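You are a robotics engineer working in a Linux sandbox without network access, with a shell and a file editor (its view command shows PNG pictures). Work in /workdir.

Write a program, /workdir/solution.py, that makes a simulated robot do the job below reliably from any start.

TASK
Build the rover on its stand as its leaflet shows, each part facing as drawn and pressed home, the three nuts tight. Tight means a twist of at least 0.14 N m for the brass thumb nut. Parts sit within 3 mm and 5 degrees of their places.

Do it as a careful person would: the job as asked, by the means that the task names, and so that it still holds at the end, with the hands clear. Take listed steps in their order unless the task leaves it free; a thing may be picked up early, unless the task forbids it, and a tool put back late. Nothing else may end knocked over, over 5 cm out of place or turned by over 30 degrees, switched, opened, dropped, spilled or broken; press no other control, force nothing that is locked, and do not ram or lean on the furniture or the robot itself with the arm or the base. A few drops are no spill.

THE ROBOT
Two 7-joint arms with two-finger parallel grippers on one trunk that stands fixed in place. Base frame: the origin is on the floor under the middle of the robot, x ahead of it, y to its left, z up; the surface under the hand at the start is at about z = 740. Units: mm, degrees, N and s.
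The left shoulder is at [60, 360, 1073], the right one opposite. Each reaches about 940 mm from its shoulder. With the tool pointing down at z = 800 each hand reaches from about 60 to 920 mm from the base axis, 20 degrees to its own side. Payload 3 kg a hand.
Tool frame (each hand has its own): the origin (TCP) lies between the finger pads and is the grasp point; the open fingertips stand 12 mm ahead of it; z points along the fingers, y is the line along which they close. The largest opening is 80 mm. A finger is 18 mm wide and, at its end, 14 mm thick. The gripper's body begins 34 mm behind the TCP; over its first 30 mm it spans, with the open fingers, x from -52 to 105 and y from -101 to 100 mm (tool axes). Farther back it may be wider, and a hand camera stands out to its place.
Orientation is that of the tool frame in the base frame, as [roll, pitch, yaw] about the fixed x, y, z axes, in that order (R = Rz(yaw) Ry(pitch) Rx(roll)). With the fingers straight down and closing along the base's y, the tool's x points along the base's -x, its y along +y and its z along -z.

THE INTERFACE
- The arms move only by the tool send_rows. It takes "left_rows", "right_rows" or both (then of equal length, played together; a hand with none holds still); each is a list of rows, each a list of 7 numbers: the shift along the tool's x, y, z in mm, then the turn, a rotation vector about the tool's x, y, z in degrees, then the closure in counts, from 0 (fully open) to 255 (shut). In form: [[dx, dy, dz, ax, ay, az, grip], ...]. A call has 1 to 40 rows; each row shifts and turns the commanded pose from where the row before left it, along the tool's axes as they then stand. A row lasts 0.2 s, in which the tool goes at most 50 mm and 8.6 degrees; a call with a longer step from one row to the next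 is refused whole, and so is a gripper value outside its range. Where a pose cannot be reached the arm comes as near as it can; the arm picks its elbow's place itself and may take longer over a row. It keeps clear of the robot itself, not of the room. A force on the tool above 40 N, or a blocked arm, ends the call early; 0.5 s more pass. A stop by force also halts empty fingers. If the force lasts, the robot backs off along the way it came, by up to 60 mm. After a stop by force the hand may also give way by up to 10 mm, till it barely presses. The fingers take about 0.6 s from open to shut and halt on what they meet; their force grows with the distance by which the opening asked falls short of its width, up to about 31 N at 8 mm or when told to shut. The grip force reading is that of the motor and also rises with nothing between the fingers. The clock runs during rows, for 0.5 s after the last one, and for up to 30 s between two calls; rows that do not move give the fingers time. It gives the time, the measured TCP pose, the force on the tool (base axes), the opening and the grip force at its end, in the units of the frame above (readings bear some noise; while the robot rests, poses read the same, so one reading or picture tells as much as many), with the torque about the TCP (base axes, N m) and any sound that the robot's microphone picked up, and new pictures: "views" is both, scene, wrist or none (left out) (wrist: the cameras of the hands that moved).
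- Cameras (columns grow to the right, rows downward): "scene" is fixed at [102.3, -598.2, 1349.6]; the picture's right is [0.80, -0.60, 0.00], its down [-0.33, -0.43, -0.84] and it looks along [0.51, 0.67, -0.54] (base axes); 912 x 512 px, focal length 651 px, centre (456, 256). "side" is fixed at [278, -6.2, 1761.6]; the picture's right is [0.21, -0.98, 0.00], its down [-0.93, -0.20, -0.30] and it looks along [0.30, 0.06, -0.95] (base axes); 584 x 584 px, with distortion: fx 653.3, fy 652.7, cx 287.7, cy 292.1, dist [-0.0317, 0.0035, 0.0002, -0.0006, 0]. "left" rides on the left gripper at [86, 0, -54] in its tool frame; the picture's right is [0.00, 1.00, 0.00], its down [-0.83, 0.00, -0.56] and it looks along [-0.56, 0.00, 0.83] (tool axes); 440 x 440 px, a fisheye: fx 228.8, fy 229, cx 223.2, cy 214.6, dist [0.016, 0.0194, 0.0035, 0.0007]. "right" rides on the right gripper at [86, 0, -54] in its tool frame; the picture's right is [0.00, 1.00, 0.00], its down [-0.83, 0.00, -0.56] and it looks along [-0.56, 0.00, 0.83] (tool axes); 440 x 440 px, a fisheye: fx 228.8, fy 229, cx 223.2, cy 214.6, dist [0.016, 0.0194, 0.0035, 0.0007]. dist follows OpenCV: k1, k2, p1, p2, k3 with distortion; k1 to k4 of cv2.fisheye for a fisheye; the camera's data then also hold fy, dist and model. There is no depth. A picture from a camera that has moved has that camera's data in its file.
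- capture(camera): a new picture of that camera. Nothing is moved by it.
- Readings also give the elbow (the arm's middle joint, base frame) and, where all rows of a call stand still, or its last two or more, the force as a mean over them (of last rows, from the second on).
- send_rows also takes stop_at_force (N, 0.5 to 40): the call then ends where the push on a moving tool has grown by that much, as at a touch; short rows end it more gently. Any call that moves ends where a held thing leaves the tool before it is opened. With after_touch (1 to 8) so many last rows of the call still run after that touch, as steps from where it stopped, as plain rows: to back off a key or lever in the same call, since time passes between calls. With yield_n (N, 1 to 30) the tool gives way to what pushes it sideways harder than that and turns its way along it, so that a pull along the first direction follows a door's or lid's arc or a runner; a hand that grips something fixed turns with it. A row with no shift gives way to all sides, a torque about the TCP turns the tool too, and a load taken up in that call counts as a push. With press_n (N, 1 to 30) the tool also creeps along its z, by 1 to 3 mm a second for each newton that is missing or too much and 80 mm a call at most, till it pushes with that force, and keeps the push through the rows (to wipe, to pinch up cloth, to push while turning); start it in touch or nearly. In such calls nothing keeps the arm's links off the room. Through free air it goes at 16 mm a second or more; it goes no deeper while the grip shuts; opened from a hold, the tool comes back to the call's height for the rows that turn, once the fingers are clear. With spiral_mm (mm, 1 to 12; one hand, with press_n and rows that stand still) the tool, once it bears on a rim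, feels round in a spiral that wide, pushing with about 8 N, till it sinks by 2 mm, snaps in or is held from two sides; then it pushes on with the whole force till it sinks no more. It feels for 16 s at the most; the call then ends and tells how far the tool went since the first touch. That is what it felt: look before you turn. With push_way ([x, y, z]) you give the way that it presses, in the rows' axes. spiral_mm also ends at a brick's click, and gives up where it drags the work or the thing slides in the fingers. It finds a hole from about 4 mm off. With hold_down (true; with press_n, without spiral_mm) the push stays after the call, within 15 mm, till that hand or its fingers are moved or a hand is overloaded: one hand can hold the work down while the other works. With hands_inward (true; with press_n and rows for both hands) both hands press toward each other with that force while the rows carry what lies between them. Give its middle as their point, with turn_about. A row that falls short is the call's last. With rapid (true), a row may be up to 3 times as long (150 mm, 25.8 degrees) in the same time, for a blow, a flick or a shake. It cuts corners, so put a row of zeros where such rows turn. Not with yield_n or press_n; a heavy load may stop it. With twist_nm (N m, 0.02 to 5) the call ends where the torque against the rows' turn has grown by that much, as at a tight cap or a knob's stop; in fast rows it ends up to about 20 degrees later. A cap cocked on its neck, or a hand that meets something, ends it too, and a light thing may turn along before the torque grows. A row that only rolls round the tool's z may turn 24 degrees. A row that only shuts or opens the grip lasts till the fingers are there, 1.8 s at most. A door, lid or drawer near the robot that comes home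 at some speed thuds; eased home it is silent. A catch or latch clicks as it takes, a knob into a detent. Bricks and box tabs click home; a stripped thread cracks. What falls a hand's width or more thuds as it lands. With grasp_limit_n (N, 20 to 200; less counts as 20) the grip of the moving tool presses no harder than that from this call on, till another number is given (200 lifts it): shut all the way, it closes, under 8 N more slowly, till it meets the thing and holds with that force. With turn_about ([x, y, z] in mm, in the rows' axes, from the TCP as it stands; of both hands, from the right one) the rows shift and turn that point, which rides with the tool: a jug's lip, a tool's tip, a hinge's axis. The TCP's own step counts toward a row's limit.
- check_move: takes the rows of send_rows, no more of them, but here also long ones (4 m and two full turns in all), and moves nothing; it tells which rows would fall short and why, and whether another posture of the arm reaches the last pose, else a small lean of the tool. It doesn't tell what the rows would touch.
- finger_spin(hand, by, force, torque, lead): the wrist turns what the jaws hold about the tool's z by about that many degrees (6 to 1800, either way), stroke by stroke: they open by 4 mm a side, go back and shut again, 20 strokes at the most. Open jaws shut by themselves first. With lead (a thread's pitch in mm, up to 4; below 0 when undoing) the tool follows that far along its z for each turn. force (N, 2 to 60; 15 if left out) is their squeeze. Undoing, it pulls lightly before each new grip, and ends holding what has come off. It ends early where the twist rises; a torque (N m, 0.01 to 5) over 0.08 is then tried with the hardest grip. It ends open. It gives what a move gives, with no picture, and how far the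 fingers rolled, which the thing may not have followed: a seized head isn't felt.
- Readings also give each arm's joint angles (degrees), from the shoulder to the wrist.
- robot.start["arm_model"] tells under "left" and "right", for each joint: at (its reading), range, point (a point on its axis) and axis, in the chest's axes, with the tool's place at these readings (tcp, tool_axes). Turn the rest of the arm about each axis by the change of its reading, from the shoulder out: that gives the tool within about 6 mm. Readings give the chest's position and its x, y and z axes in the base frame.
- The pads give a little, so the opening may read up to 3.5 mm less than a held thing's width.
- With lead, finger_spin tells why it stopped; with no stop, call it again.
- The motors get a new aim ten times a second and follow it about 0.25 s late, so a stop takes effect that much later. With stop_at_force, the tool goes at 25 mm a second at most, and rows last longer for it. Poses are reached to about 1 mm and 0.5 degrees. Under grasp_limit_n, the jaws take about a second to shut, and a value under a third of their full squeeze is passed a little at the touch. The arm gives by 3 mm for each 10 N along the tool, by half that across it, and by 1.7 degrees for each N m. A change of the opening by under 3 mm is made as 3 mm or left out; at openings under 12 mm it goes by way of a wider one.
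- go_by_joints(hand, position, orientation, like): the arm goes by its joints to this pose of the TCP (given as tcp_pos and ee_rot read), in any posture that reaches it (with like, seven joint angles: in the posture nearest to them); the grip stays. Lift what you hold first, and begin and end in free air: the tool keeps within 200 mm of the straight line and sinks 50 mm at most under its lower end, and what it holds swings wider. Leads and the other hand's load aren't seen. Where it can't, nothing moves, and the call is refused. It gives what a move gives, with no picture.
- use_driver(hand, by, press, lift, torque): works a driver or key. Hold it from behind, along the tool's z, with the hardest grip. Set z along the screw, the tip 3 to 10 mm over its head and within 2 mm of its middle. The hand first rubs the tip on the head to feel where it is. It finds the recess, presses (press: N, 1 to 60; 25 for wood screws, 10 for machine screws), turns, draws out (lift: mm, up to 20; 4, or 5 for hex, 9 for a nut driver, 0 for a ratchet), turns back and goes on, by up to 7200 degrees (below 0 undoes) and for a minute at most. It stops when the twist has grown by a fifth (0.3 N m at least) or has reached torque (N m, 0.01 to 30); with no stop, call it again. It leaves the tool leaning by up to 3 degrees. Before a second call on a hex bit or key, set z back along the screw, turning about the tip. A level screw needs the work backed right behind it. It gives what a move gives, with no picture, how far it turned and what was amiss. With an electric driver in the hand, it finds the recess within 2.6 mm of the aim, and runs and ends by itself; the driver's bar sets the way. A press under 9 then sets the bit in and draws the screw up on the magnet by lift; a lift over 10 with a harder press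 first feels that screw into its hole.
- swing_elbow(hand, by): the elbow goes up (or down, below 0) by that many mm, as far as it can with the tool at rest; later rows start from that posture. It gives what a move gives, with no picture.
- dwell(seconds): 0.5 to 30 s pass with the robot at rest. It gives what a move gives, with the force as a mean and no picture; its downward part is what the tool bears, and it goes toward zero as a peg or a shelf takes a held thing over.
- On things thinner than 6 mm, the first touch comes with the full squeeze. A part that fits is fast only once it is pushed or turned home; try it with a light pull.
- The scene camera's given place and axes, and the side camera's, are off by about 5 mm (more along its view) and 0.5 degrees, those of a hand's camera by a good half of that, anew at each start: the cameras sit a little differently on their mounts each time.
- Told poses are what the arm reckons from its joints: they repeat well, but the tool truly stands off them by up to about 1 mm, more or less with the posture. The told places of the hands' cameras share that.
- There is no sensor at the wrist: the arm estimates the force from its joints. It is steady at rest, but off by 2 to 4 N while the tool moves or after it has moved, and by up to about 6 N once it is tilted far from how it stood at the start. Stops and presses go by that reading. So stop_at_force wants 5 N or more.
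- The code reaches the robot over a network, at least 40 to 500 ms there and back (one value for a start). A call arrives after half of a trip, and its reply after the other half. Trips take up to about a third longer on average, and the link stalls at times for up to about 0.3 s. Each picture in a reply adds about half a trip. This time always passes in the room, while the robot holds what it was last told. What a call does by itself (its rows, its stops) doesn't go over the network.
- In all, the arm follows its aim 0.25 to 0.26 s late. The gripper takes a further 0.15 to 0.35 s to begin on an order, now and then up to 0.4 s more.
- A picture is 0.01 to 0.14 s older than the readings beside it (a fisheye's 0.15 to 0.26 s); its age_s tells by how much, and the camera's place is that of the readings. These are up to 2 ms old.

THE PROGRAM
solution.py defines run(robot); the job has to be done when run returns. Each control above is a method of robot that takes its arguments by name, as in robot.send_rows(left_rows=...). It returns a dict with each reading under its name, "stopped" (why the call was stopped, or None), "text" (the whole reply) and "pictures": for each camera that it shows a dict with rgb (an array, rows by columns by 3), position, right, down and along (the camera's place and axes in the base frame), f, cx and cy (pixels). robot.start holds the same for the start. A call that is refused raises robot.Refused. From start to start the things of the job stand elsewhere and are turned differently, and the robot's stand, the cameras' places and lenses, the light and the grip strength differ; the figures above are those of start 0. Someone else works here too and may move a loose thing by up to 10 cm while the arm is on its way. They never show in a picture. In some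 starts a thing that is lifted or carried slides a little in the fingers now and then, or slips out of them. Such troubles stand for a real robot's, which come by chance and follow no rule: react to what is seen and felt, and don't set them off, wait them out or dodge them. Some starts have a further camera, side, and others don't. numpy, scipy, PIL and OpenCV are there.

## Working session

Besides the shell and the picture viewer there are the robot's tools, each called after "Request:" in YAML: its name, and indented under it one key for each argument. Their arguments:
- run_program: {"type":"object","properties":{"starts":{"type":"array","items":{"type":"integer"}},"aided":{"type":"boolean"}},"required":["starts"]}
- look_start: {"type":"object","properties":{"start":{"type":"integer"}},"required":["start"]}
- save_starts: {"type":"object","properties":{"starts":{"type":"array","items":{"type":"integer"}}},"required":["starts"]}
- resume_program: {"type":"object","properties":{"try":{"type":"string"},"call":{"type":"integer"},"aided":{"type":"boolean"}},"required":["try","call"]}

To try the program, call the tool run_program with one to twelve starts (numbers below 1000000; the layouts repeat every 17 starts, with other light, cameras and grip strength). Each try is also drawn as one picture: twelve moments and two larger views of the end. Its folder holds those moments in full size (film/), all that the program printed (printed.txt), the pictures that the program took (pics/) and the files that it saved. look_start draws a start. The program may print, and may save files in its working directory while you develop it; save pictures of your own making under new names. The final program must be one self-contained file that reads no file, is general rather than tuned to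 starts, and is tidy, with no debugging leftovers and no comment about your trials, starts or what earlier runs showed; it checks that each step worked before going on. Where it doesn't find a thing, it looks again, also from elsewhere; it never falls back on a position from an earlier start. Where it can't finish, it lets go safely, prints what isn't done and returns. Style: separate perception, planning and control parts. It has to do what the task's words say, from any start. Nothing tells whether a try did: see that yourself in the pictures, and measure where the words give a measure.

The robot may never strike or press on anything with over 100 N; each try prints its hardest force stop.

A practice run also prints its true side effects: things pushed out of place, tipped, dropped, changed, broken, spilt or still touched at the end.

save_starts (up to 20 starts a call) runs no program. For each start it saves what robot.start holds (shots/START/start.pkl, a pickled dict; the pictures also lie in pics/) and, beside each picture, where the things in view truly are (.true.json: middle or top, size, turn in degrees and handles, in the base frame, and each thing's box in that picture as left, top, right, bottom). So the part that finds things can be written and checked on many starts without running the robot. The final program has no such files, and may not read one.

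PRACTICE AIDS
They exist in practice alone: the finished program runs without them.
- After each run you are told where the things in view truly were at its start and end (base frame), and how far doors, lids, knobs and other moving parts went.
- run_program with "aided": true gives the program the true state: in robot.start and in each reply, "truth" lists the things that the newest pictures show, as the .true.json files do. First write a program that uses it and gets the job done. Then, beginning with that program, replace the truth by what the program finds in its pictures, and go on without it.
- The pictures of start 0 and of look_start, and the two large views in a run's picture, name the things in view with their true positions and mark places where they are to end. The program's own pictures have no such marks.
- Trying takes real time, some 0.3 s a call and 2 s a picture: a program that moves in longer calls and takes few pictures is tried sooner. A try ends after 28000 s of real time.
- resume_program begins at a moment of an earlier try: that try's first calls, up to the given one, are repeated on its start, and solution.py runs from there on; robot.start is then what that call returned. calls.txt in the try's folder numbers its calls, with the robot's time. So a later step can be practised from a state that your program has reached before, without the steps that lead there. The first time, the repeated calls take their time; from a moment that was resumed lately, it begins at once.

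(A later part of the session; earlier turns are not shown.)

```bash
cd /workdir && cat src/a_geometry.py src/b_shapes.py
```

```text
import contextlib
import functools
import itertools
import math

import cv2
import numpy as np
from scipy.ndimage import maximum_filter1d, minimum_filter1d
from scipy.spatial import ConvexHull
from scipy.spatial.transform import Rotation

# ----------------------------------------------------------------------------
# Geometry.  A pose is a 4 x 4 matrix; lengths are in mm, angles in degrees.
# ----------------------------------------------------------------------------

UP = np.array([0.0, 0.0, 1.0])


def shift(x=0.0, y=0.0, z=0.0):
    pose = np.eye(4)
    pose[:3, 3] = x, y, z
    return pose


def turn(x=0.0, y=0.0, z=0.0):
    """The pose that turns by a rotation vector."""
    pose = np.eye(4)
    pose[:3, :3] = cv2.Rodrigues(np.radians([float(x), float(y), float(z)]))[0]
    return pose


def nudge(step):
    """The pose for six numbers: a shift and a rotation vector."""
    pose = turn(*step[3:6])
    pose[:3, 3] = step[:3]
    return pose


def six(pose):
    """The inverse of nudge."""
    return np.r_[pose[:3, 3], Rotation.from_matrix(pose[:3, :3]).as_rotvec(degrees=True)]


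def inverse(pose):
    out = np.eye(4)
    out[:3, :3] = pose[:3, :3].T
    out[:3, 3] = -pose[:3, 3] @ pose[:3, :3]
    return out


def carry(pose, points):
    return np.asarray(points, float) @ pose[:3, :3].T + pose[:3, 3]


def placed(pose, position):
    """The same orientation at another position."""
    out = pose.copy()
    out[:3, 3] = position
    return out


def moved(pose, vector):
    return placed(pose, pose[:3, 3] + vector)


def raised(pose, height):
    return moved(pose, height * UP)


def spun(pose, point, angle):
    """A pose turned about the upright line through a point."""
    return shift(*point) @ turn(z=angle) @ shift(*-np.asarray(point)) @ pose


def apart(a, b):
    """The distance and the angle between two poses."""
    way = six(inverse(a) @ b)
    return length(way[:3]), length(way[3:])


def heading(vector):
    return math.degrees(math.atan2(vector[1], vector[0]))


def wrap(angle):
    return (angle + 180.0) % 360.0 - 180.0


def length(vector):
    return float(np.linalg.norm(vector))


def dot(a, b):
    """The scalar product along the last axis, which is kept."""
    return (a * b).sum(-1, keepdims=True)


def unit(vectors):
    return vectors / np.sqrt(dot(vectors, vectors) + 1e-18)


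def across(vectors, axis):
    """What is left of vectors without their share along a unit axis."""
    return vectors - dot(vectors, axis) * axis


def angle_between(a, b):
    return np.degrees(np.arccos(np.clip(dot(unit(a), unit(b))[..., 0], -1, 1)))


def first(pair):
    return pair[0]
# ----------------------------------------------------------------------------
# The kit.  Shapes are lists of solids.  A part's frame has its origin in the
# middle of its underside and the axes of the rover: x to the rear, z up.
# ----------------------------------------------------------------------------

# Colours as multiples of the colour of the bench.
COLOURS = dict(
    bench=(1, 1, 1), vague=(1, 1, 1), plate=(1.15, .98, 1.08), tab=(1.35, 1.12, 1.2), black=(.33, .28, .32),
    white=(1.5, 1.28, 1.36), yellow=(1.62, 1.14, .35), blue=(.48, .68, 1.28), red=(1.15, .33, .31), orange=(1.65, .75, .33),
    green=(.62, 1.02, .56), board=(.33, .65, .49), teal=(.27, .65, .72), purple=(.72, .42, .87), brass=(1.25, .85, .32),
    steel=(1.08, .94, 1), finger=(1.1, .98, 1.1), hole=(.36, .32, .32))
MATERIALS = list(COLOURS)
VAGUE = MATERIALS.index("vague")


class Solid:
    """A box, or a cylinder along its own z."""

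    def __init__(self, material, pose, half, round_=False):
        self.material, self.pose, self.half, self.round = MATERIALS.index(material), pose, np.array(half, float), round_


def about(middle, size):
    return middle - size / 2, middle + size / 2


def box(material, x, y, z):
    low, high = np.sort([x, y, z]).T
    return Solid(material, shift(*(low + high) / 2), (high - low) / 2)


def rod(material, radius, x, y, z):
    """A cylinder along that one of x, y, z which is given as a span."""
    axis = [isinstance(value, tuple) for value in (x, y, z)].index(True)
    pose = shift(np.mean(x), np.mean(y), np.mean(z)) @ (turn(y=90), turn(x=90), turn())[axis]
    return Solid(material, pose, (radius, radius, np.ptp((x, y, z)[axis]) / 2), True)


def socket(material, x, y, inner, wall, z):
    return ([box(material, about(x + s * (inner[0] + wall) / 2, wall), about(y, inner[1] + 2 * wall), z) for s in (-1, 1)]
            + [box(material, about(x, inner[0]), about(y + s * (inner[1] + wall) / 2, wall), z) for s in (-1, 1)])


def slab(material, x, y, z):
    """A plate whose rounded corners are left out of any comparison."""
    return [box(material, x, y, z)] + [rod("vague", 2.5, a, b, (z[0], z[1] + 0.1))
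                                       for a in (x[0] + 1, x[1] - 1) for b in (y[0] + 1, y[1] - 1)]


STUDS = ((58, 0), (-24, 41), (-24, -41))
STUD_TOP = 37.8
BENCH_TOP = 740.0
CHASSIS_HEIGHT = 30.0
CRADLE_HEIGHT = 31.0


def chassis_shape():
    shape = slab("plate", (-80, 80), (-51, 51), (-3, 0)) + socket("black", -69, 0, (10.7, 22.8), 2.6, (0, 6.2))
    for x in (-40, -8):
        shape += [box("black", about(x, 20.7), about(0, 52.7), (0, 2.1)), box("white", about(x + 1, 3), about(12, 6), (0, 2.3)),
                  box("white", about(x, 8), about(-12, 2), (0, 2.3)), box("white", about(x, 2), about(-12, 8), (0, 2.3))]
        for s, colour in ((1, "black"), (-1, "red")):
            shape.append(box(colour, about(x, 13.7), about(s * 27.3, 3.2), (0, 12.7)))
            shape += [box("black", about(x + t * 9, 2.9), about(s * 17.5, 6.7), (0, 9.2)) for t in (-1, 1)]
    for s, colour in ((1, "yellow"), (-1, "blue")):
        shape += socket(colour, 44, s * 38, (64.3, 19.4), 3.4, (0, 5.2))
    return shape + [rod("steel", 2.7, x, y, (0, STUD_TOP)) for x, y in STUDS]


def stand_shape():
    """The stand has the frame of a chassis that sits in the middle of it."""
    shape = [box("tab", about(82.5, 4.6), about(0, 40), (-25, 2.6)), box("tab", (-100, 100), about(0, 111.4), (-28, -25))]
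    for s in (-1, 1):
        shape.append(box("tab", about(-82.5, 4.6), about(s * 32, 24), (-25, 2.6)))
        shape += [box("tab", about(x, 20), about(s * 53.8, 4.6), (-25, 2.6)) for x in (-55, 15)]
    return shape


def battery_shape():
    return [rod("green", 7, 0, (-10.8, 25), 7), rod("red", 7, 0, (-23.8, -10.8), 7),
            rod("steel", 2.3, 0, (-25, -23.8), 7), rod("steel", 5, 0, (25, 25.2), 7)]


def motor_shape(colour, side):
    can = rod("steel", 1, (-28.5, -12), 0, 11)
    can.half[:2] = 9.5, 8.5
    return [box(colour, (-4, 32), about(0, 19), (0, 22)), box(colour, (-12, -4), about(0, 18.5), (0, 20)), can,
            box("black", (-32, -28.5), about(0, 15), about(11, 20)),
            rod("tab", 3.6, 20.2, (side * 9, side * 16.3), 12), rod("tab", 2.3, 20.2, (side * 16.3, side * 27.5), 12)]


def bumper_shape():
    return [box("orange", about(0, 13.6), about(0, 55.6), (7.6, 17)), box("black", about(0, 10), about(0, 22), (0, 7.6)),
            box("orange", (-13.9, -11.4), about(0, 75.3), (8.5, 16.8))] + [
                rod("steel", 2.3, (-11.4, -6.8), y, 12.3) for y in (-20, 20)]


def sleeve_shape():
    return [rod("white", 7.1, 0, 0, (0, 28)), rod("hole", 3.2, 0, 0, (-0.1, 28.1))]


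def deck_shape():
    shape = slab("board", (-56, 56), (-50, 50), (0, 2.2)) + socket("teal", -44, 0, (10, 22.1), 3.3, (2.2, 8.5))
    shape += socket("red", 12, 33, (22.1, 10), 3.3, (2.2, 8.5)) + socket("purple", 12, -33, (22.1, 10), 3.3, (2.2, 8.5))
    shape += [box("black", about(-3.8, 20), about(0, 20), (2.2, 20.3)), box("black", about(20, 12), about(0, 12), (2.2, 3.7))]
    return shape + [rod("plate", 3.4, x - 16, y, (-0.05, 2.25)) for x, y in STUDS]


def nut_shape():
    return [rod("brass", 10.8, 0, 0, (5.3, 15.5)), rod("brass", 6.9, 0, 0, (0, 5.3))]


def module_shape(colour, can, post):
    return [box(colour, about(0, 33.7), about(0, 21.8), (7.4, 10)), box("black", about(0, 22), about(0, 10), (0, 7.4)),
            box("steel", about(can[0], can[1]), about(0, can[2]), (10, can[3])), rod("black", post[1], post[0], 0, (10, post[2]))]


def sensor_shape():
    shape = [box("teal", (4.4, 7), about(0, 43.4), (7.6, 28)), box("black", about(1.4, 10), about(0, 22), (0, 7.6))]
    for y in (-13.1, 13.1):
        shape += [rod("steel", 7.8, (-6.4, 4.4), y, 18.3), rod("hole", 6.5, (-6.5, -6.4), y, 18.3)]
    return shape


def wheel_shape():
    """The wheel's origin is its centre; the hub faces -y."""
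    return [rod("black", 27.8, 0, about(0, 17.6), 0), rod("white", 20.8, 0, about(0, 18), 0),
            rod("orange", 7, 0, (-9.8, 0), 0), rod("hole", 1.2, 0, (0, 9.1), 0)]


def cradle_shape():
    """The cradle has the frame of the wheel that stands in it."""
    return [box("plate", (-36, 36), (-14, 14), (-31, -28))] + [
        box("plate", (s * 15, s * 24), (-14, 14), (-28, -21)) for s in (-1, 1)]


def finger_shape(width):
    shape = []
    for s in (-1, 1):
        near, pad, back = s * width / 2, s * (width / 2 + 8.5), s * (width / 2 + 14)
        shape += [box("black", (-9, 9), (near, pad), (-6, 12)), box("finger", (-9, 9), (pad, back), (-6, 12)),
                  Solid("finger", shift(0, near + s * 16, -13) @ turn(x=s * 30), (10, 3.5, 10)),
                  box("finger", (-10.5, 10.5), (near + s * 13, near + s * 25), (-36, -22))]
    return shape


HAND = [box("finger", (-16, 16), (-95, 95), (-38, -34)), box("finger", (-19.5, 19.5), (-100, 100), (-58, -38)),
        box("finger", (-26, 26), (-104, 104), (-110, -58)), box("black", (-52, 26), (-18, 18), (-85, -47)),
        box("black", (68, 105), (-15, 15), (-74, -37)), box("black", (28, 86), (-10, 10), (-100, -58)),
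        box("finger", (-55, 55), (-55, 55), (-260, -100))]
SHAPES = {
    "chassis": chassis_shape(), "stand": stand_shape(), "battery": battery_shape(), "bumper": bumper_shape(), "sleeve": sleeve_shape(),
    "yellow motor": motor_shape("yellow", 1), "blue motor": motor_shape("blue", -1), "deck": deck_shape(),
    "nut": nut_shape(), "sensor": sensor_shape(), "wheel": wheel_shape(), "cradle": cradle_shape(),
    "cradled wheel": wheel_shape() + cradle_shape(),
    "radio": module_shape("purple", (-3.5, 16.6, 17.6, 18), (12, 2.1, 39.5)),
    "driver": module_shape("red", (-4.5, 15, 18, 20.2), (10.5, 4.3, 20.2))}
ROUND = {"battery": 1, "wheel": 1, "sleeve": 2, "nut": 2}


def stands_on_end(kind, pose):
    """Whether a part looks the same when it is turned about the upright."""
    return kind in ROUND and abs(pose[2, ROUND[kind]]) > 0.99


def surface(shape, spacing):
    """Points all over a shape."""
    clouds = []
    for solid in shape:
        if solid.material != VAGUE:
            axes = [np.linspace(-1, 1, int(2 * half / spacing) + 2) for half in solid.half]
            points = np.vstack([np.stack(np.meshgrid(*axes[:k], (-1, 1), *axes[k + 1:]), -1).reshape(-1, 3) for k in range(3)])
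            if solid.round:
                points[:, :2] *= (np.abs(points[:, :2]).max(1) / (np.hypot(points[:, 0], points[:, 1]) + 1e-9))[:, None]
            clouds.append(carry(solid.pose, points * solid.half))
    return np.vstack(clouds).astype(np.float32)


@functools.lru_cache(maxsize=None)
def cloud(kind, spacing):
    return surface(SHAPES[kind], spacing)


@functools.lru_cache(maxsize=None)
def centre_of_mass(kind):
    solids = [solid for solid in SHAPES[kind] if solid.material != VAGUE]
    return np.average([solid.pose[:3, 3] for solid in solids], 0, [solid.half.prod() for solid in solids])


@functools.lru_cache(maxsize=None)
def hull(kind):
    return ConvexHull(cloud(kind, 1.5) - centre_of_mass(kind))


def poise(kind, pose):
    """How high a part's centre of mass lies above its lowest point."""
    return -(hull(kind).points[hull(kind).vertices] @ pose[2, :3]).min()


def grounded(kind, pose):
    """A part's pose, raised or lowered till it touches the bench."""
    return raised(pose, BENCH_TOP + poise(kind, pose) - carry(pose, centre_of_mass(kind))[2])


def leaning(kind, pose):
    """The angle by which a part is off the upright."""
    return abs(angle_between(pose[:3, 1], UP) - 90) if ROUND.get(kind) == 1 else angle_between(pose[:3, 2], UP)


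def has_fallen(kind, pose):
    return leaning(kind, pose) > 8 or abs(carry(pose, centre_of_mass(kind))[2] - BENCH_TOP - poise(kind, np.eye(4))) > 4


@functools.lru_cache(maxsize=None)
def rests(kind):
    """The different poses in which a part can lie on the bench, the upright one first."""
    def look(pose):
        if kind not in ROUND:
            return pose[2, :3]
        return abs(pose[2, 2]) if kind == "sleeve" else pose[2, ROUND[kind]]

    tips = [turn(z=yaw) @ turn(x=5) @ turn(z=-yaw) for yaw in range(0, 360, 30)]
    faces = [turn(*Rotation.align_vectors(-UP, face[:3])[0].as_rotvec(degrees=True)) for face in hull(kind).equations]
    found = [np.eye(4)]
    for pose in sorted(faces, key=lambda pose: poise(kind, pose)):
        if all(length(look(pose) - look(other)) > 0.2 for other in found):
            if min(poise(kind, tip @ pose) for tip in tips) > poise(kind, pose) - 0.1:
                found.append(pose)
    return [grounded(kind, pose) for pose in found]


@functools.lru_cache(maxsize=None)
def lean_at_rest(kind, up):
    """How far off the upright a part ends when it is let go on the bench; up is the upright in its frame till then."""
    up, corners = unit(np.array(up)), hull(kind).points[hull(kind).vertices]
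    ways = unit(np.array([way for way in itertools.product(range(-2, 3), repeat=3) if any(way)], float))
    while True:
        ups = np.vstack([up, unit(up + 0.035 * unit(across(ways, up)))])
        best = ((corners @ ups.T).min(0) + 0.003 * np.eye(len(ups))[0]).argmax()
        if not best:
            return abs(angle_between(up, np.eye(3)[1]) - 90) if ROUND.get(kind) == 1 else angle_between(up, UP)
        up = ups[best]


class Step:
    """One part of the leaflet: its seat in the chassis's frame, and the way that it goes in.

    It can first touch at the distance entry from its seat; nearer than inside it has found its socket."""

    def __init__(self, name, kind, seat, entry, inside, snaps=False, way=(0, 0, -1)):
        self.name, self.kind, self.seat, self.entry, self.inside = name, kind, seat, entry, inside
        self.snaps, self.lies_loose, self.way = snaps, not snaps and kind != "nut", np.array(way, float)


STUD_NAMES = "rear", "left", "right"
STEPS = [
    Step("front battery", "battery", shift(-40, 0, 2.1), 11, 5.5, True),
    Step("rear battery", "battery", shift(-8, 0, 2.1), 11, 5.5, True),
    Step("bumper", "bumper", shift(-68.5, 0, 0.3), 6.5, 3.8, True),
    Step("yellow motor", "yellow motor", shift(44, 38, 0), 5.5, 3.2, True),
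    Step("blue motor", "blue motor", shift(44, -38, 0), 5.5, 3.2, True),
    *(Step(name + " sleeve", "sleeve", shift(*stud), STUD_TOP, 1.5) for name, stud in zip(STUD_NAMES, STUDS)),
    Step("deck", "deck", shift(16, 0, 28), 10, 2.2),
    *(Step(name + " nut", "nut", shift(*stud, 30.2), 8, 8) for name, stud in zip(STUD_NAMES, STUDS)),
    Step("sensor", "sensor", shift(-29.4, 0, 30.6), 6.5, 3.8, True),
    Step("driver module", "driver", shift(28, 33, 30.6), 6.5, 3.8, True),
    Step("radio module", "radio", shift(28, -33, 30.6), 6.5, 3.8, True),
    Step("left wheel", "wheel", shift(64, 62.5, 11.5) @ turn(z=180), 12, 6, True, (0, -1, 0)),
    Step("right wheel", "wheel", shift(64, -62.5, 11.5), 12, 6, True, (0, 1, 0))]

# Where the fingers may hold each part: the middle of the pinch, the yaw of the tool, the width between the fingers,
# and how far the fingertips may reach past the middle, best first.
PINCHES = {
    "battery": [((0, 0, 7), 90, 14, (3.5, 2.3, 1.2))],
    "bumper": [((1.5, 0, 12.3), 0, 55.6, (5, 3)), ((-3.55, 0, 12.3), 90, 20.7, (5, 3))],
    "yellow motor": [((2, 0, 14), 0, 19, (6, 3.5))],
    "blue motor": [((2, 0, 14), 0, 19, (6, 3.5))],
    "sleeve": [((0, 0, 20), 0, 14.2, (6, 3))],
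    "deck": [((-3.8, 0, 14), 90, 20, (5.5, 3.5)), ((-3.8, 0, 14), 0, 20, (4, 2))],
    "nut": [((0, 0, 10.4), 0, 21.6, (2.8, 1.5, 0))],
    "sensor": [((0.3, 0, 19), 90, 13.4, (5.5, 3)), ((5.7, 0, 23), 0, 43.4, (4, 2))],
    **dict.fromkeys(("driver", "radio"), [((x, 0, 8.7), yaw, width, (4.5, 2.5))
                                          for x, yaw, width in ((0, 90, 33.7), (3.5, 0, 21.8), (7, 0, 21.8))]),
    "wheel": [((0, -2, 0), 90, 55.6, (6.5, 4)), ((0, -5, 0), 90, 55.6, (5, 2.5))]}
```

```bash
cd /workdir && cat src/f_plan.py
```

```text
# ----------------------------------------------------------------------------
# Planning: what an arm can reach, where there is room, how to hold a part
# ----------------------------------------------------------------------------


def tool_pose(position, yaw, tilt=0.0):
    """Fingers down, the camera on the side that yaw names; a tilt above 0 points the fingers toward that side."""
    return shift(*position) @ turn(z=yaw) @ turn(x=180) @ turn(y=tilt)


def yaw_and_lean(pose):
    """A tool's orientation as a yaw with the fingers down, followed by a lean about a level axis."""
    lean = unit(np.cross(-UP, pose[:3, 2])) * angle_between(-UP, pose[:3, 2])
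    return heading((turn(*-lean) @ pose)[:3, 0]), lean


class Linkage:
    """The posture of an arm with its elbow up."""

    UPPER, FORE, CRANK, WRIST, FLANGE = 326.6, 392.8, 12.1, 88.0, 207.0

    def __init__(self, start, side):
        chest = np.array(start["chest axes"]).T
        self.sense = 1 if side == "right" else -1
        self.shoulder = np.array(start["chest position"]) + chest @ start["arm_model"][side]["point"][0]

    def posture(self, poses):
        """The wrist's distance from the shoulder, its bend, its twist about the forearm, and the last joint's angle."""
        axis = poses[..., :3, 2]
        flange = poses[..., :3, 3] - self.FLANGE * axis - self.shoulder
        forearm = unit(across(flange, UP)) - 0.3 * UP
        for _ in range(3):
            outward = unit(across(forearm, axis))
            span = flange - self.WRIST * outward
            stretch, along = np.sqrt(dot(span, span)), unit(span)
            cosine = (self.FORE ** 2 + stretch ** 2 - self.UPPER ** 2) / (2 * self.FORE * stretch)
            dip, below = np.arccos(np.minimum(cosine, 1)) + math.radians(self.CRANK), unit(across(-UP, along))
            forearm = along * np.cos(dip) + below * np.sin(dip)
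        twist = angle_between(across(axis, forearm), below * np.cos(dip) - along * np.sin(dip))
        roll = self.sense * np.degrees(np.arctan2(dot(poses[..., :3, 1], outward), -dot(poses[..., :3, 0], outward)))
        return stretch[..., 0], angle_between(forearm, axis), twist, wrap(roll[..., 0] + 50) - 50

    def strain(self, poses):
        """Near 0 for an easy pose, more toward the limits, infinite beyond them."""
        stretch, bend, twist, roll = self.posture(poses)
        flange = poses[..., :3, 3] - self.FLANGE * poses[..., :3, 2] - self.shoulder
        inward = self.sense * np.degrees(np.arctan2(flange[..., 1], flange[..., 0]))
        within = (285 < stretch) & (stretch < 714) & (bend > 12) & (twist < 70) & (-198 < roll) & (roll < 95) & (inward < 56)
        over = ((stretch - 686) / 14, (340 - stretch) / 40, (28 - bend) / 12, (twist - 40) / 25,
                (abs(roll + 50) - 120) / 25, (inward - 45) / 6)
        return np.where(within, sum(np.maximum(value, 0) ** 2 for value in over) + abs(roll + 20) / 600, math.inf)

    def sweep(self, start, goal, roll):
        """Poses from start to goal that turn the wrist, which stands at roll, the way round that it can go."""
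        (yaw, lean), (goal_yaw, goal_lean) = yaw_and_lean(start), yaw_and_lean(goal)
        swing = wrap(heading(goal[:3, 3] - self.shoulder) - heading(start[:3, 3] - self.shoulder))
        expected = swing - self.sense * (self.posture(goal)[3] - roll)
        change = expected + wrap(goal_yaw - yaw - expected)
        count = math.ceil(max(apart(start, goal)[0] / 44, math.hypot(change, length(goal_lean - lean)) / 8.0, 1))
        poses = []
        for share in np.linspace(0, 1, count + 1)[1:]:
            pose = turn(*(lean + share * (goal_lean - lean))) @ tool_pose((0, 0, 0), yaw + share * change)
            poses.append(placed(pose, start[:3, 3] + share * (goal[:3, 3] - start[:3, 3])))
        return poses

    def vantages(self, point, yaw, tilt, ahead):
        """Poses that have a point some way ahead of the fingers, leaning no more than the reach asks, the best first."""
        outward = unit(across(point - self.shoulder, UP))
        upright = tool_pose((0, 0, 0), heading(outward) + yaw, tilt) @ shift(-20, 0, -ahead)
        leans = np.arange(-12, 43, 6)
        poses = np.array([shift(*point) @ turn(*np.cross(outward, UP) * lean) @ upright for lean in leans])
        costs = self.strain(poses) + abs(leans) / 20
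        return [poses[n] for n in np.argsort(costs) if costs[n] < math.inf]


HAND_POINTS = np.vstack([surface(HAND[:-1], 7), surface(HAND[-1:], 18)])


def finger_points(width):
    return surface(finger_shape(width), 3)


@functools.lru_cache(maxsize=None)
def hand_corners(width):
    points = np.vstack([HAND_POINTS, finger_points(width)])
    return points[ConvexHull(points).vertices]


def lane(width, offset):
    """Points of the way that is swept in closing on a part which lies off the fingers' middle."""
    finger = finger_points(0)[finger_points(0)[:, 1] >= 0]
    places = width / 2 + np.arange(2 - abs(offset), abs(offset), 10)
    return np.vstack([(finger + (0, y, 0)) * (1, np.sign(offset), 1) for y in places])


def headroom(tools, width):
    """How far the hand and its fingers keep above the bench at some poses."""
    return (tools[..., 2, :3] @ hand_corners(round(width)).T).min(-1) + tools[..., 2, 3] - BENCH_TOP


class Relief:
    """The height of everything on the bench, as it is and widened by some margins."""

    MARGINS = 0, 1.5, 4, 10

    def __init__(self, bench, scene):
        self.bench, self.size = bench, len(bench.leaflets) * bench.STEP
        heights = BENCH_TOP + cv2.resize(bench.leaflets, (self.size, self.size), interpolation=cv2.INTER_NEAREST)
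        for kind, pose in scene:
            points = carry(pose, cloud(kind, 0.7))
            np.maximum.at(heights, self.cells(points), points[:, 2].astype(np.float32))
        discs = [cv2.getStructuringElement(cv2.MORPH_ELLIPSE, (2 * int(margin) + 1,) * 2) for margin in self.MARGINS]
        self.layers = [cv2.dilate(heights, disc) for disc in discs]
        self.clutter = BENCH_TOP + cv2.resize(bench.clutter, (self.size, self.size), interpolation=cv2.INTER_NEAREST)

    def cells(self, points):
        return tuple(np.clip(points[:, :2] - self.bench.middle + self.bench.REACH + 0.5, 0, self.size - 1).astype(int).T)

    def room(self, points, above):
        """The widest margin that some points keep, beside things and up to above over them; -1 where they touch."""
        cells = self.cells(points)
        for margin, layer in zip(self.MARGINS[::-1], self.layers[::-1]):
            if (points[:, 2] - layer[cells]).min() > min(margin + 0.3, above):
                return margin
        return -1

    def in_clutter(self, points):
        return bool((points[:, 2] < self.clutter[self.cells(points)]).any())

    def hand_cost(self, tool):
        points = carry(tool, HAND_POINTS)
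        return {10: 0, 4: 1.0, 1.5: 4.0}.get(self.room(points, 10), math.inf) + self.in_clutter(points)

    def finger_cost(self, tool, width):
        points = carry(tool, finger_points(round(2 * width) / 2))
        cost = {10: 0, 4: 0.1, 1.5: 0.8, 0: 0.8}.get(self.room(points, 1.2), math.inf) + self.in_clutter(points)
        return cost + 1.2 * np.clip(3.2 - (points[:, 2] - self.layers[1][self.cells(points)]).min(), 0, 2)

    def has_room_for(self, kind, pose):
        points = carry(pose, cloud(kind, 4))
        return self.room(points + 11 * UP, 10) == 10 and not self.in_clutter(points + UP)

    def free_spots(self):
        """Bare places in front of the stand, the roomiest first."""
        taken = np.maximum(self.layers[0], self.clutter) > BENCH_TOP + 0.5
        space = cv2.distanceTransform((~taken).astype(np.uint8), cv2.DIST_L2, 3)
        spots = grid(self.bench.middle, 240, BENCH_TOP, 10).reshape(-1, 3)
        handy = np.r_[self.bench.middle - (170, 0), BENCH_TOP]
        merit = np.minimum(space[self.cells(spots)], 70) - 0.06 * np.linalg.norm(spots - handy, axis=1)
        chosen = []
        for spot in spots[np.argsort(-merit)][:500]:
            if all(length(spot - other) > 55 for other in chosen):
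                chosen.append(spot)
        return chosen[:8]


class Grasp:
    """A pose of the tool in a part's frame.  A rough one may shift the part as it closes: it is good for carrying only."""

    def __init__(self, pose, width, cost=0.0, tilt=0, rough=False):
        self.pose, self.width, self.cost, self.tilt, self.rough = pose, width, cost, tilt, rough


@functools.lru_cache(maxsize=None)
def grasps(kind, skews=(0,)):
    """The ways to hold a part from above without touching it elsewhere, the plainest first."""
    found = []
    flips, skews = ((0,), (0,)) if ROUND.get(kind) == 2 else ((0, 180), skews)
    tilts = 0, 6, -6, 12, -12, 18, -18, 24, -24, 30, 38, 46
    for rank, (middle, yaw, width, bites) in enumerate(PINCHES[kind]):
        for flip, skew, tilt, (depth, bite) in itertools.product(flips, skews, tilts, enumerate(bites)):
            pose = tool_pose(middle, yaw + flip + skew, tilt) @ shift(z=bite - 12)
            x, y, z = carry(inverse(pose), cloud(kind, 1.5)).T
            between = (abs(x) < 10) & (abs(y) < width / 2 + 22) & (z < 12.8)
            met, aside = y[between], x[between]
            squares_up = skew * (aside[met.argmax()] - aside[met.argmin()]) > 0
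            fits = squares_up and np.ptp(met) < width + 14 if skew else abs(met).max() < width / 2 + 0.8
            if fits and not ((abs(x) < 30) & (z < -31)).any():
                cost = 0.8 * rank + 0.5 * depth + 0.6 * (tilt / 20) ** 2 + abs(tilt) / 100 + bool(skew) + abs(skew) / 15
                pose, span = (pose @ shift(y=(met.min() + met.max()) / 2), np.ptp(met)) if skew else (pose, width)
                found.append(Grasp(pose, span, cost, tilt, bool(skew)))
    return sorted(found, key=price)


def rough_grasps(kind, frames, tilts, slack):
    """The ways to pinch a part about its middle, the tool tilted in one of some frames, where the pads meet it opposite each other.

    slack is how far the two touches may be out of line, as a share of the width."""
    found = []
    for frame, tilt, aside, bite in itertools.product(frames, tilts, (0, 5, -5), (7, 4, 1, -2)):
        pose = placed(frame, centre_of_mass(kind)) @ tool_pose((0, 0, 0), 0, tilt) @ shift(aside, 0, bite - 12)
        x, y, z = carry(inverse(pose), cloud(kind, 1.5)).T
        between, on_pad = (abs(x) < 10) & (z < 13), (abs(x) < 8) & (abs(z - 3) < 8)
        if on_pad.any() and np.ptp(y[between]) < 75.5:
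            ends = y[between].min(), y[between].max()
            touches = [np.c_[x, z][on_pad & (abs(y - end) < 0.3 + 3 * slack)] for end in ends]
            if all(len(touch) for touch in touches):
                low, high = np.maximum(*(touch.min(0) for touch in touches)), np.minimum(*(touch.max(0) for touch in touches))
                if (high - low).min() > -1.5 - slack * np.ptp(ends) and (slack or (high - low).max() > 4):
                    cost = 12 / max((high - low).max(), 4) + length((low + high) / 2 - (-aside, 12 - bite)) / 10 + (7 - bite) / 6
                    cost += 20 * slack - min((high - low).min(), 0) / 2
                    found.append(Grasp(pose @ shift(y=np.mean(ends)), np.ptp(ends), cost, tilt, True))
    return sorted(found, key=price)


@functools.lru_cache(maxsize=None)
def grasps_all_round(kind):
    """The ways to pinch a part along its x or its y, from whatever side."""
    yaws = {1: (90, 270), 2: (0,)}.get(ROUND.get(kind), (0, 90, 180, 270))
    return rough_grasps(kind, [turn(z=yaw) for yaw in yaws], range(-180, 180, 6), 0)


def grasps_from_above(kind, pose):
    """The ways to pinch a part as it lies, in whatever direction."""
    return rough_grasps(kind, [inverse(pose) @ turn(z=yaw) for yaw in range(0, 360, 15)], range(-36, 49, 12), 0.3)


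def lookalikes(kind, pose, step=15):
    """The poses in which a part looks the same."""
    if kind not in ROUND:
        return pose[None]
    step, middle = step if abs(pose[2, ROUND[kind]]) > 0.9 else 6, shift(*centre_of_mass(kind))
    poses = np.array([pose @ middle @ turn(*np.eye(3)[ROUND[kind]] * angle) @ inverse(middle) for angle in range(0, 360, step)])
    reversible = kind == "sleeve" and leaning(kind, pose) > 45
    return np.vstack([poses, poses @ shift(z=28) @ turn(x=180)]) if reversible else poses


class Hold:
    """One end of a transfer: the part's pose, the tool's pose and how far the fingers open there."""

    def __init__(self, cost, part=None, tool=None, opening=None):
        self.cost, self.part, self.tool, self.opening = cost, part, tool, opening


class Transfer:
    def __init__(self, cost, side=None, grasp=None, pick=None, place=None):
        self.cost, self.side, self.grasp, self.pick, self.place = cost, side, grasp, pick, place


class Stroke:
    """A way to turn a nut: the tool's pose about the nut's axis goes clockwise from the angle start by arc."""

    def __init__(self, cost, side=None, grasp=None, start=None, arc=None):
        self.cost, self.side, self.grasp, self.start, self.arc = cost, side, grasp, start, arc


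def price(option):
    return option.cost


class Planner:
    """Plans among the things of a relief.  Gaps and offsets come with what speaks against them."""

    LOOK_HEIGHT = 60
    PICK_GAPS = (16, 0), (10, 0.4), (6, 1.2), (4, 2.5)
    RELEASE_GAPS = (4.5, 0), (2.5, 0.3)
    OFFSETS = (0, 0), (9, 1.5), (-9, 1.5), (17, 2.2), (-17, 2.2), (24, 3), (-24, 3), (27, 3), (-27, 3)
    SKEWS = 0, 15, -15, 30, -30, 45, -45

    def __init__(self, linkages, relief, shunned=()):
        self.linkages, self.relief, self.shunned = linkages, relief, shunned

    def hold(self, side, grasp, parts, gaps, ways=(), offsets=OFFSETS[:1], limit=math.inf):
        """The best of some poses of a part for a grasp.  ways gives the further poses that the tool has to take.

        With an offset the hand stands to one side, and the closing fingers draw the part to their middle."""
        options, tools = [], parts @ grasp.pose
        steep = -tools[:, 2, 2] > (0.4 if grasp.rough else 0.55)
        parts = parts[steep & (abs(tools[:, 2, 1]) < 0.6) & (headroom(tools, grasp.width) > 0.3)]
        for offset, dislike in offsets if len(parts) else ():
            tools = np.array([way @ parts @ grasp.pose @ shift(y=offset) for way in (np.eye(4), *ways)])
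            slant = abs(tools[0, :, 2, 1])
            strain = self.linkages[side].strain(np.concatenate([tools, shift(z=self.LOOK_HEIGHT) @ tools[-1:]])).max(0)
            costs = np.where(offset and slant > 0.1, math.inf, dislike + strain + 4 * slant ** 2)
            options += [(costs[n], parts[n], tools[:, n], offset) for n in np.flatnonzero(costs < limit)]
        best = Hold(math.inf)
        for cost, part, tools, offset in sorted(options, key=first):
            if cost >= limit:
                break
            if offset and self.relief.room(carry(tools[0], lane(round(grasp.width), offset)), 0) < 0:
                continue
            span = grasp.width + 2 * abs(offset)
            cost += max(self.relief.hand_cost(tool) for tool in tools)
            cost += sum(3 for pose in self.shunned if max(apart(pose, tools[0])) < 14)
            for gap, dislike in gaps:
                if cost + dislike < limit and span + gap < 80:
                    total = cost + dislike + max(self.relief.finger_cost(tool, span + gap) for tool in tools)
                    if total < limit:
                        best, limit = Hold(total, part, tools[0], span + gap), total
        return best

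    def pick(self, side, kind, grasp, starts, limit):
        offsets = self.OFFSETS[:1 if kind == "wheel" else None]
        return self.hold(side, grasp, starts, self.PICK_GAPS, (), offsets, limit)

    def transfer(self, kind, start, goal, ways=(), limit=math.inf):
        """The best way to take a part straight from its start to its goal."""
        best = Transfer(math.inf)
        starts, goals = lookalikes(kind, start), lookalikes(kind, goal)
        for grasp, side in itertools.product(grasps(kind), self.linkages):
            if grasp.cost < limit:
                place = self.hold(side, grasp, goals, self.RELEASE_GAPS, ways, limit=limit - grasp.cost)
                if place.cost < math.inf:
                    pick = self.pick(side, kind, grasp, starts, limit - grasp.cost - place.cost)
                    if pick.cost < math.inf:
                        best = Transfer(grasp.cost + place.cost + pick.cost, side, grasp, pick, place)
                        limit = best.cost - 0.2
        return best

    def grip(self, kind, seat):
        """The best way to take hold of a fitted part."""
        best, seats = Transfer(math.inf), lookalikes(kind, seat)
        for grasp, side in itertools.product(grasps(kind), self.linkages):
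            if grasp.cost < best.cost:
                pick = self.hold(side, grasp, seats, self.PICK_GAPS, limit=best.cost - grasp.cost)
                best = min(best, Transfer(grasp.cost + pick.cost, side, grasp, pick), key=price)
        return best

    def stops(self, kind):
        """Poses in which a part can be set down on the bench, spot by spot."""
        yaws = (0,) if ROUND.get(kind) == 2 else range(0, 360, 45)
        for spot in self.relief.free_spots():
            poses = [shift(*spot[:2]) @ turn(z=yaw) @ rests(kind)[0] for yaw in yaws]
            yield [pose for pose in poses if self.relief.has_room_for(kind, pose)]

    def lifts(self, kind, starts, ways, limit, spread):
        """Transfers without a place for those of some grasps that cost up to spread more than the best."""
        found = []
        for grasp, side in itertools.product(ways, self.linkages):
            if grasp.cost < limit:
                pick = self.pick(side, kind, grasp, starts, limit - grasp.cost)
                if pick.cost < math.inf:
                    found.append(Transfer(grasp.cost + pick.cost, side, grasp, pick))
                    limit = min(limit, found[-1].cost + spread)
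        return sorted(found, key=price)

    def picks(self, kind, start, limit=math.inf):
        """The best ways just to lift a part."""
        starts, found = lookalikes(kind, start, 5), []
        if leaning(kind, start) < 20:
            found = self.lifts(kind, starts, grasps(kind, self.SKEWS), limit, 2.5)[:12]
        if has_fallen(kind, start) and not found:
            found = self.lifts(kind, starts[::3], grasps_all_round(kind), limit, 8)
        return found or self.lifts(kind, start[None], grasps_from_above(kind, start), limit, 3)

    def righting(self, kind, picks, facing):
        """The transfer, among some picks, that leaves a fallen part as near to upright as can be at a free spot.

        Where it is likely to fall over again, it is turned by about facing, so that the hand gets at it another way."""
        options, best, spots = [], Transfer(math.inf), self.relief.free_spots()[:4]
        for leg, tilt in itertools.product(picks, range(-36, 67, 3)):
            parts = [tool_pose((0, 0, 0), 0, tilt + slip) @ inverse(leg.grasp.pose) for slip in (0, -6, 6, -12, 12)]
            ends = np.array([lean_at_rest(kind, tuple(part[2, :3].round(2))) for part in parts])
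            cost = leg.cost + np.mean(9 * (ends > 8) + ends / 12) + leaning(kind, parts[0]) / 8
            options.append((cost, leg, parts[0], range(facing - 45, facing + 46, 30) if ends[0] > 8 else range(0, 360, 30)))
        for cost, leg, part, yaws in sorted(options, key=first):
            if cost >= best.cost - 0.2:
                break
            part = grounded(kind, placed(part, (0, 0, 0)))
            lowest = headroom(part @ leg.grasp.pose, 40)
            if lowest > 2 and cost + 4 * (lowest < 4.3) < best.cost - 0.2:
                parts = [shift(*spot[:2]) @ turn(z=yaw) @ part for spot in spots for yaw in yaws]
                parts = np.array([pose for pose in parts if self.relief.has_room_for(kind, pose)]).reshape(-1, 4, 4)
                place = self.hold(leg.side, leg.grasp, parts, ((79.9 - leg.grasp.width, 0), (12, 1.5)), limit=best.cost - cost)
                if place.cost < math.inf:
                    best = Transfer(cost + place.cost, leg.side, leg.grasp, leg.pick, place)
        return best

    def relay(self, kind, start, goal, ways=(), limit=math.inf):
        """The first of two transfers that take a part to its goal by way of a free spot.  Its cost is that of both."""
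        best, picks = Transfer(math.inf), self.picks(kind, start, limit)
        for count, stops in enumerate(self.stops(kind) if picks else ()):
            for stop in stops:
                second = self.transfer(kind, stop, goal, ways, limit - picks[0].cost).cost
                for leg in picks:
                    cost = leg.cost + second
                    if cost < limit:
                        place = self.hold(leg.side, leg.grasp, lookalikes(kind, stop), self.PICK_GAPS, limit=limit - cost)
                        if place.cost < math.inf:
                            best = Transfer(cost + place.cost, leg.side, leg.grasp, leg.pick, place)
                            limit = best.cost - 0.2
            if best.cost < picks[0].cost + 2 + 1.5 * count:
                break
        return best

    def stroke(self, centre):
        """The best way to turn the nut that sits at a centre."""
        best, angles = Stroke(math.inf), np.arange(0, 360, 10)
        spins = np.array([shift(*centre) @ turn(z=angle) for angle in angles])
        for grasp, (side, linkage) in itertools.product(grasps("nut"), self.linkages.items()):
            tools = spins @ grasp.pose
            strains = linkage.strain(tools)
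            if grasp.cost + 300 / min(270, 10 * (strains < 3).sum() + 1) < best.cost:
                costs = [strain + self.relief.hand_cost(tool) + self.relief.finger_cost(tool, grasp.width + 6)
                         if strain < 3 else math.inf for strain, tool in zip(strains, tools)]
                for start in range(len(angles)):
                    worst = np.maximum.accumulate(np.take(costs, start - np.arange(28), mode="wrap"))
                    totals = grasp.cost + worst[1:] + 300 / angles[1:28]
                    if totals.min() < best.cost:
                        best = Stroke(totals.min(), side, grasp, angles[start], angles[1 + totals.argmin()])
        return best

    def route(self, side, start, goal, roll, points):
        """Legs, each a list of poses, that lead from start to goal and keep some points of the tool clear of everything."""
        best, linkage, floor = (math.inf, None), self.linkages[side], min(start[2, 3], goal[2, 3])
        detours = itertools.product((0, 80, 170), (0, 20, 45, 75, 110, 150, 200))
        for back, rise in sorted(detours, key=lambda detour: 2 * detour[0] + detour[1]):
            corners = [raised(pose, max(0.0, floor + rise - pose[2, 3])) for pose in (start, goal)]
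            corners[1:1] = [moved(pose, (-min(back, max(0.0, pose[0, 3] - 480)), 0, 0)) for pose in corners if back]
            legs, middle = [[pose] for pose in corners + [goal]], len(corners) // 2
            legs[middle] = linkage.sweep(corners[middle - 1], corners[middle], roll)
            poses = sum(legs[:-1], [])
            strains = linkage.strain(np.array(poses))
            faults = sum(strain == math.inf and apart(start, pose)[0] > 5 for pose, strain in zip(poses, strains))
            fine = (a @ nudge(six(inverse(a) @ b) * share) for a, b in zip(poses, poses[1:])
                    for share in np.linspace(0, 1, 3 + int(apart(a, b)[0] / 12))[1:])
            for pose in itertools.chain(poses[:1], fine):
                if faults >= best[0]:
                    break
                faults += {10: 0, 4: 3, 1.5: 10}.get(self.relief.room(carry(pose, points) - 4 * UP, 10), 100)
            best = min(best, (faults, legs), key=first)
            if not faults:
                break
        log('route faults', best[0], 'back', back, 'rise', rise) if best[0] else 0  #dev
        return best[1]
```

```bash
cd /workdir && cat dev/t_lean.py dev/t_spir2.py src/z_dev.py dev/build.py dev/ed.py; cat src/d_fit.py
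```

```text
exec(open('/workdir/dev/rl.py').read())
for name in sys.argv[1:]:
    r=Run(name); recs=[x for x in r.R if x['label']=='rover'][-1:]
    if not recs: continue
    k=recs[0]['pic']; rec=recs[0]
    views=[r.view(f,rec['width']) for f in r.files[k-3:k]]
    out=name
    for step in STEPS[12:15]:
        others=merged([(SHAPES['chassis'],np.eye(4))]+[(SHAPES[s.kind],s.seat) for s in STEPS if s is not step])
        C=rec['scene'][0][1]
        rover=Body(others,C,(1,)*6); part=Body(SHAPES[step.kind],C@step.seat,(1,1,2,6,6,4))
        refine(views,[part,rover],[(SHAPES['stand'],r.stand)],(2,2,1,1,0.5,0.5,0,0,0))
        out+=f'  {step.kind} {six(inverse(rover.pose@step.seat)@part.pose).round(1)}'
    print(out,flush=True)
import glob,re,collections,sys,numpy as np
np.set_printoptions(suppress=True,precision=1,linewidth=200)
name=sys.argv[1]
for f in sorted(glob.glob('/workdir/runs/01[7-9]_start*/log.txt')+glob.glob('/workdir/runs/02*_start*/log.txt')):
    L=open(f).read().splitlines()
    i=[n for n,l in enumerate(L) if f'felt {name}' in l]
    if not i: continue
    take=[l for l in L[:i[0]] if ' take ' in l][-1]; m=re.search(r'\] (left|right) cost.*tilt (\S+) rough \S+ width (\S+)',take)
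    n=i[0]; pos=lambda l:np.array(re.search(r'\[ *(\d+\.\d* +-?\d+\.\d* +\d+\.\d* *)\]',l)[1].split(),float); T=lambda l:int(re.search(r't=(\d+)',l)[1])
    out=f"{f.split('/')[-2][9:]:4s} {m[1][0]} tilt {m[2]:>3s} w {m[3]} {re.search(r'yaw=(\S+)',L[n-1])[0]:9s} felt {L[n].split()[-1]}"
    if 'spiral_mm' in L[n+1]:
        out+=f' | {T(L[n+1])-T(L[n])}s moved {pos(L[n+1])-pos(L[n-1])} ' + L[n+2].split(name)[1]
        n+=2
    k=n+1
    while k<len(L) and 'pressed' not in L[k] and 'felt' not in L[k]: k+=1
    out+=f' pushes {k-n-2} '+(L[k].split(name)[-1] if k<len(L) else '')
    print(re.sub(' +',' ',out))
import os, pickle, re, time
np.set_printoptions(suppress=True, linewidth=220, precision=1)
START = int((re.findall(r'start(\d+)', os.getcwd()) or [0])[-1])
_LOG = [None, 0, 0.0]
def log(*a):
    if _LOG[0] is None: _LOG[0] = open('log.txt', 'a')
    print(f'[{_LOG[1]} t={_LOG[2]:.0f}]', *[f'{x:.2f}' if isinstance(x, float) else x for x in a], file=_LOG[0], flush=True)
def log_call(arm, n, options, distance, angle):
    _LOG[1] += 1; _LOG[2] = arm.reply['t']
    heard = re.findall('heard.*', arm.reply['text'])
    opts = {k: v for k, v in options.items() if k != 'push_way'}
    log('   .', arm.side[0], f'n={n}', opts or '', arm.pose[:3, 3], f'yaw={yaw_and_lean(arm.pose)[0]:.0f} err={distance:.1f}/{angle:.1f} w={arm.width}', 'F', arm.force,
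        'T', arm.torque.round(2).tolist(), 'q', np.round(arm.joints).astype(int), (arm.reply['stopped'] or '')[:130], *heard)
_PIC = [0]
def count_picture():
    _PIC[0] += 1; _LOG[1] += 1
def keep(label, view, scene):
    side = 'left' if view.camera is _CAMS.get('left') else 'right'
    rec = dict(label=label, pic=_PIC[0], call=_LOG[1], side=side, tool=view.tool, width=view.width, mount=view.camera.mount, bench=view.camera.bench,
               scene=[([(s.material, s.pose, s.half, s.round) for s in shape], pose) for shape, pose in scene])
    pickle.dump(rec, open('views.pkl', 'ab')); log('    pic', _PIC[0], label)
_CAMS = {}
"""python3 dev/build.py final | dev [extra.py]"""
import sys,glob,re
mode=sys.argv[1]
parts=[open(f).read().strip('\n') for f in sorted(glob.glob('/workdir/src/[a-i]_*.py'))]
text='\n\n\n'.join(parts)+'\n'
if mode=='final':
    text=''.join(l for l in text.splitlines(True) if not l.rstrip().endswith('#dev'))
else:
    text+='\n\n'+open('/workdir/src/z_dev.py').read()
    for f in sys.argv[2:]: text+='\n\n'+open(f).read()
open('/workdir/solution.py','w').write(text)
compile(text,'solution.py','exec'); print(len(text.splitlines()),'lines')
def sub(f,a,b,n=1):
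    f='/workdir/src/'+f; s=open(f).read(); assert s.count(a)>=1,(f,a); assert n==0 or s.count(a)==1,('many',f,a); open(f,'w').write(s.replace(a,b))
def between(f,a,b,new):
    """replace from the start of a up to the start of b"""
    f='/workdir/src/'+f; s=open(f).read(); i=s.index(a); j=s.index(b,i) if b else len(s); open(f,'w').write(s[:i]+new+s[j:])


class Camera:
    """A hand camera, with what has been learned about its mount and about the colour of the bench in it."""

    def __init__(self, data):
        self.lens = Lens(data)
        self.mount = np.zeros(6)
        self.bench = None

    def bench_colour(self, image):
        pixels = image[:280:3, 30:-30:3].reshape(-1, 3)
        pixels = pixels[pixels[:, 1] > 35]
        hues = np.log((pixels[:, ::2] + 1) / (pixels[:, 1:2] + 1))
        if self.bench is None:
            near = (hues[:, 0] < -0.06) & (hues[:, 0] > -0.5) & (hues[:, 1] < 0.0) & (hues[:, 1] > -0.35)
            self.bench = np.median(pixels[near], 0) if near.any() else np.array([100.0, 125.0, 108.0])
        hue = np.log(self.bench[::2] / self.bench[1])
        for _ in range(3):
            near = np.linalg.norm(hues - hue, axis=1) < 0.07
            if near.sum() < 300:
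                return self.bench
            hue = np.median(hues[near], 0)
        return np.exp([hue[0], 0, hue[1]]) * np.percentile(pixels[near, 1], 60)


class View:
    """A picture of a hand camera, with the hand that took it."""

    def __init__(self, camera, data, tool, width):
        self.camera, self.lens, self.tool, self.width = camera, camera.lens, tool.copy(), width
        self.image = data["rgb"].astype(np.float32)
        self.told = shift(*data["position"])
        self.told[:3, :3] = Rotation.from_matrix(np.array([data["right"], data["down"], data["along"]]).T).as_matrix()
        self.up = self.told[2, :3]
        self.bench = camera.bench_colour(self.image)
        self.tints = np.array(list(COLOURS.values())) * self.bench
        rays = self.lens.rays[1]
        in_tool = rays @ (tool[:3, :3].T @ self.told[:3, :3]).T.astype(np.float32)
        under_palm = (in_tool[..., 0] < 0) & (in_tool[..., 2] < -0.4 * in_tool[..., 0])
        self.usable = ((rays[..., 2] > 0.53) & ~under_palm).astype(np.float32)

    @property
    def pose(self):
        return self.told @ nudge(self.camera.mount)

    @property
    def fingers(self):
        return finger_shape(self.width), self.tool

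    def edges(self, reach):
        return edge_field(blur(self.image, 0.6), self.bench, 0.02, reach)

    def pixel(self, points):
        return self.lens.pixel(carry(inverse(self.pose), points))

    def on_level(self, pixels, height):
        """Where the rays of some pixels meet a level plane."""
        pose = self.pose
        rays = self.lens.ray(pixels) @ pose[:3, :3].T
        return pose[:3, 3] + rays * ((height - pose[2, 3]) / np.minimum(rays[..., 2:], -1e-3))

    def in_camera(self, scene):
        back = inverse(self.pose)
        return [(shape, back @ pose) for shape, pose in scene]


class Body:
    """A shape whose pose is to be fitted.  spread tells how far it may be off, in the axes of frame."""

    def __init__(self, shape, pose, spread, frame=None):
        self.shape, self.pose, self.spread = shape, pose, np.maximum(spread, 1e-3)
        self.frame = pose if frame is None else frame
        self.in_frame = inverse(self.frame) @ pose
        self.step = np.zeros(6)


def body_equations(view, comparison, points, moving, frame):
    """Normal equations for a body and for the camera.  The body's size in the picture tells little of its distance."""
    seen = points[moving]
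    receding = np.broadcast_to(seen.mean(0) * 2 / math.sqrt(len(seen)), seen.shape)[..., None]
    motion = np.dstack([rigid_motion(seen, frame), -rigid_motion(seen, np.eye(4)), receding])
    square, push = (term / 0.2 ** 2 for term in comparison.equations(view.lens, points, moving, motion))
    share = square[:12, 12] / (square[12, 12] + 1)
    return square[:12, :12] - np.outer(share, square[12, :12]), push[:12] - share * push[12]


def refine(views, bodies, others=(), levels=(2, 1, 0.5, 0, 0), mounts=False):
    """Move the bodies, and with mounts the cameras, till their drawings match the views."""
    cameras = list({id(view.camera): view.camera for view in views}.values()) if mounts else []
    spread = [body.spread for body in bodies] + [(3, 3, 6, 0.4, 0.4, 0.4)] * len(cameras)
    spread = np.concatenate(spread + [(0.25, 0.25, 0.25, 0.08, 0.08, 0.08) if len(views) > 1 else (1e-3,) * 6] * len(views))
    state = np.concatenate([body.step for body in bodies] + [camera.mount for camera in cameras] + [np.zeros(6 * len(views))])
    blocks = state.reshape(-1, 6)
    for softness in levels:
        normal, pull = np.diag(spread ** -2.0), -state / spread ** 2
        for number, view in enumerate(views, len(bodies) + len(cameras)):
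            back = inverse(view.pose @ nudge(blocks[number]))
            scene = [(shape, back @ pose) for shape, pose in [(body.shape, body.pose) for body in bodies] + [view.fingers, *others]]
            window = window_around(view.lens, scene[:len(bodies)], 8 + 3 * int(softness))
            if window is None:
                continue
            drawing = Drawing(view.lens, scene, window, 1 if softness >= 1 else 2)
            comparison = Comparison(view, drawing, softness)
            face, points = drawing.foremost(2 + int(1.5 * softness))
            for index, body in enumerate(bodies):
                moving = (drawing.owner[face] == index) & (comparison.weight > 0)
                if moving.sum() < 20:
                    continue
                frame = back @ body.frame @ shift(*body.step[:3])
                square, push = body_equations(view, comparison, points, moving, frame)
                spreading = np.zeros((12, len(state)))
                spreading[:6, 6 * index:6 * index + 6] = spreading[6:, 6 * number:6 * number + 6] = np.eye(6)
                if mounts:
                    column = 6 * (len(bodies) + cameras.index(view.camera))
                    spreading[6:, column:column + 6] = np.eye(6)
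                normal += spreading.T @ square @ spreading
                pull += spreading.T @ push
        state += np.linalg.solve(normal, pull) * 1.35
        for body, step in zip(bodies, blocks):
            body.step, body.pose = step.copy(), body.frame @ nudge(step) @ body.in_frame
        for camera, mount in zip(cameras, blocks[len(bodies):]):
            camera.mount = mount.copy()
    return bodies[0].pose


def slide_between(before, after, shape, pose):
    """How a held part, at a pose in the tool's frame, has slid along the pads from one view to the next.

    Gives the change of that pose, and how well the part's edges agree after it."""
    scene = before.in_camera([(shape, before.tool @ pose), before.fingers])
    left, top, right, bottom = window = window_around(before.lens, scene[:1], 5)
    drawing = Drawing(before.lens, scene, window, 1)
    face, points = drawing.foremost(2)
    fingers = cv2.dilate((drawing.owner[drawing.face] == 1).astype(np.uint8), np.ones((9, 9), np.uint8))
    edges, target = before.edges(5)[top:bottom, left:right], after.edges(5)
    usable = (drawing.owner[face] == 0) & (fingers == 0) & (before.usable[top:bottom, left:right] > 0)
    strong = usable & (np.linalg.norm(edges, axis=2) > 0.5)
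    if strong.sum() < 20:
        return np.eye(4), 1.0
    eye, few = inverse(before.tool) @ before.pose, np.s_[::strong.sum() // 400 + 1]
    points, edges = carry(eye, points[strong][few]), edges[strong][few]
    middle, pinch = points.mean(0), 7 * UP
    ray = unit((middle - eye[:3, 3]) * (1, 0, 1))
    shifts = np.array([a * ray + b * np.cross(ray, (0, 1, 0)) for a in np.arange(-9, 9.1) for b in np.arange(-9, 9.1, 0.25)])
    options = []
    for pitch in np.arange(-30, 30.1, 1.5):
        spin = shift(*middle) @ turn(y=pitch) @ shift(*-middle)
        pixels = before.lens.pixel(carry(inverse(eye), carry(spin, points) + shifts[:, None])).astype(np.float32)
        scores = (cv2.remap(target, pixels, None, cv2.INTER_LINEAR) * edges).sum((1, 2)) / (edges * edges).sum()
        ways = carry(spin, pinch) - pinch + shifts
        merits = scores - 0.012 * np.hypot(np.linalg.norm(ways * (2, 1, 1), axis=1), pitch / 2)
        options.append((merits.max(), shift(*shifts[merits.argmax()]) @ spin, scores[merits.argmax()]))
        if pitch == 0:
            options.append((scores[len(shifts) // 2] + 0.04, np.eye(4), scores[len(shifts) // 2]))
    return max(options, key=first)[1:]


def merged(scene):
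    """Several shapes at their poses as one shape."""
    return [Solid(MATERIALS[solid.material], pose @ solid.pose, solid.half, solid.round) for shape, pose in scene for solid in shape]
```

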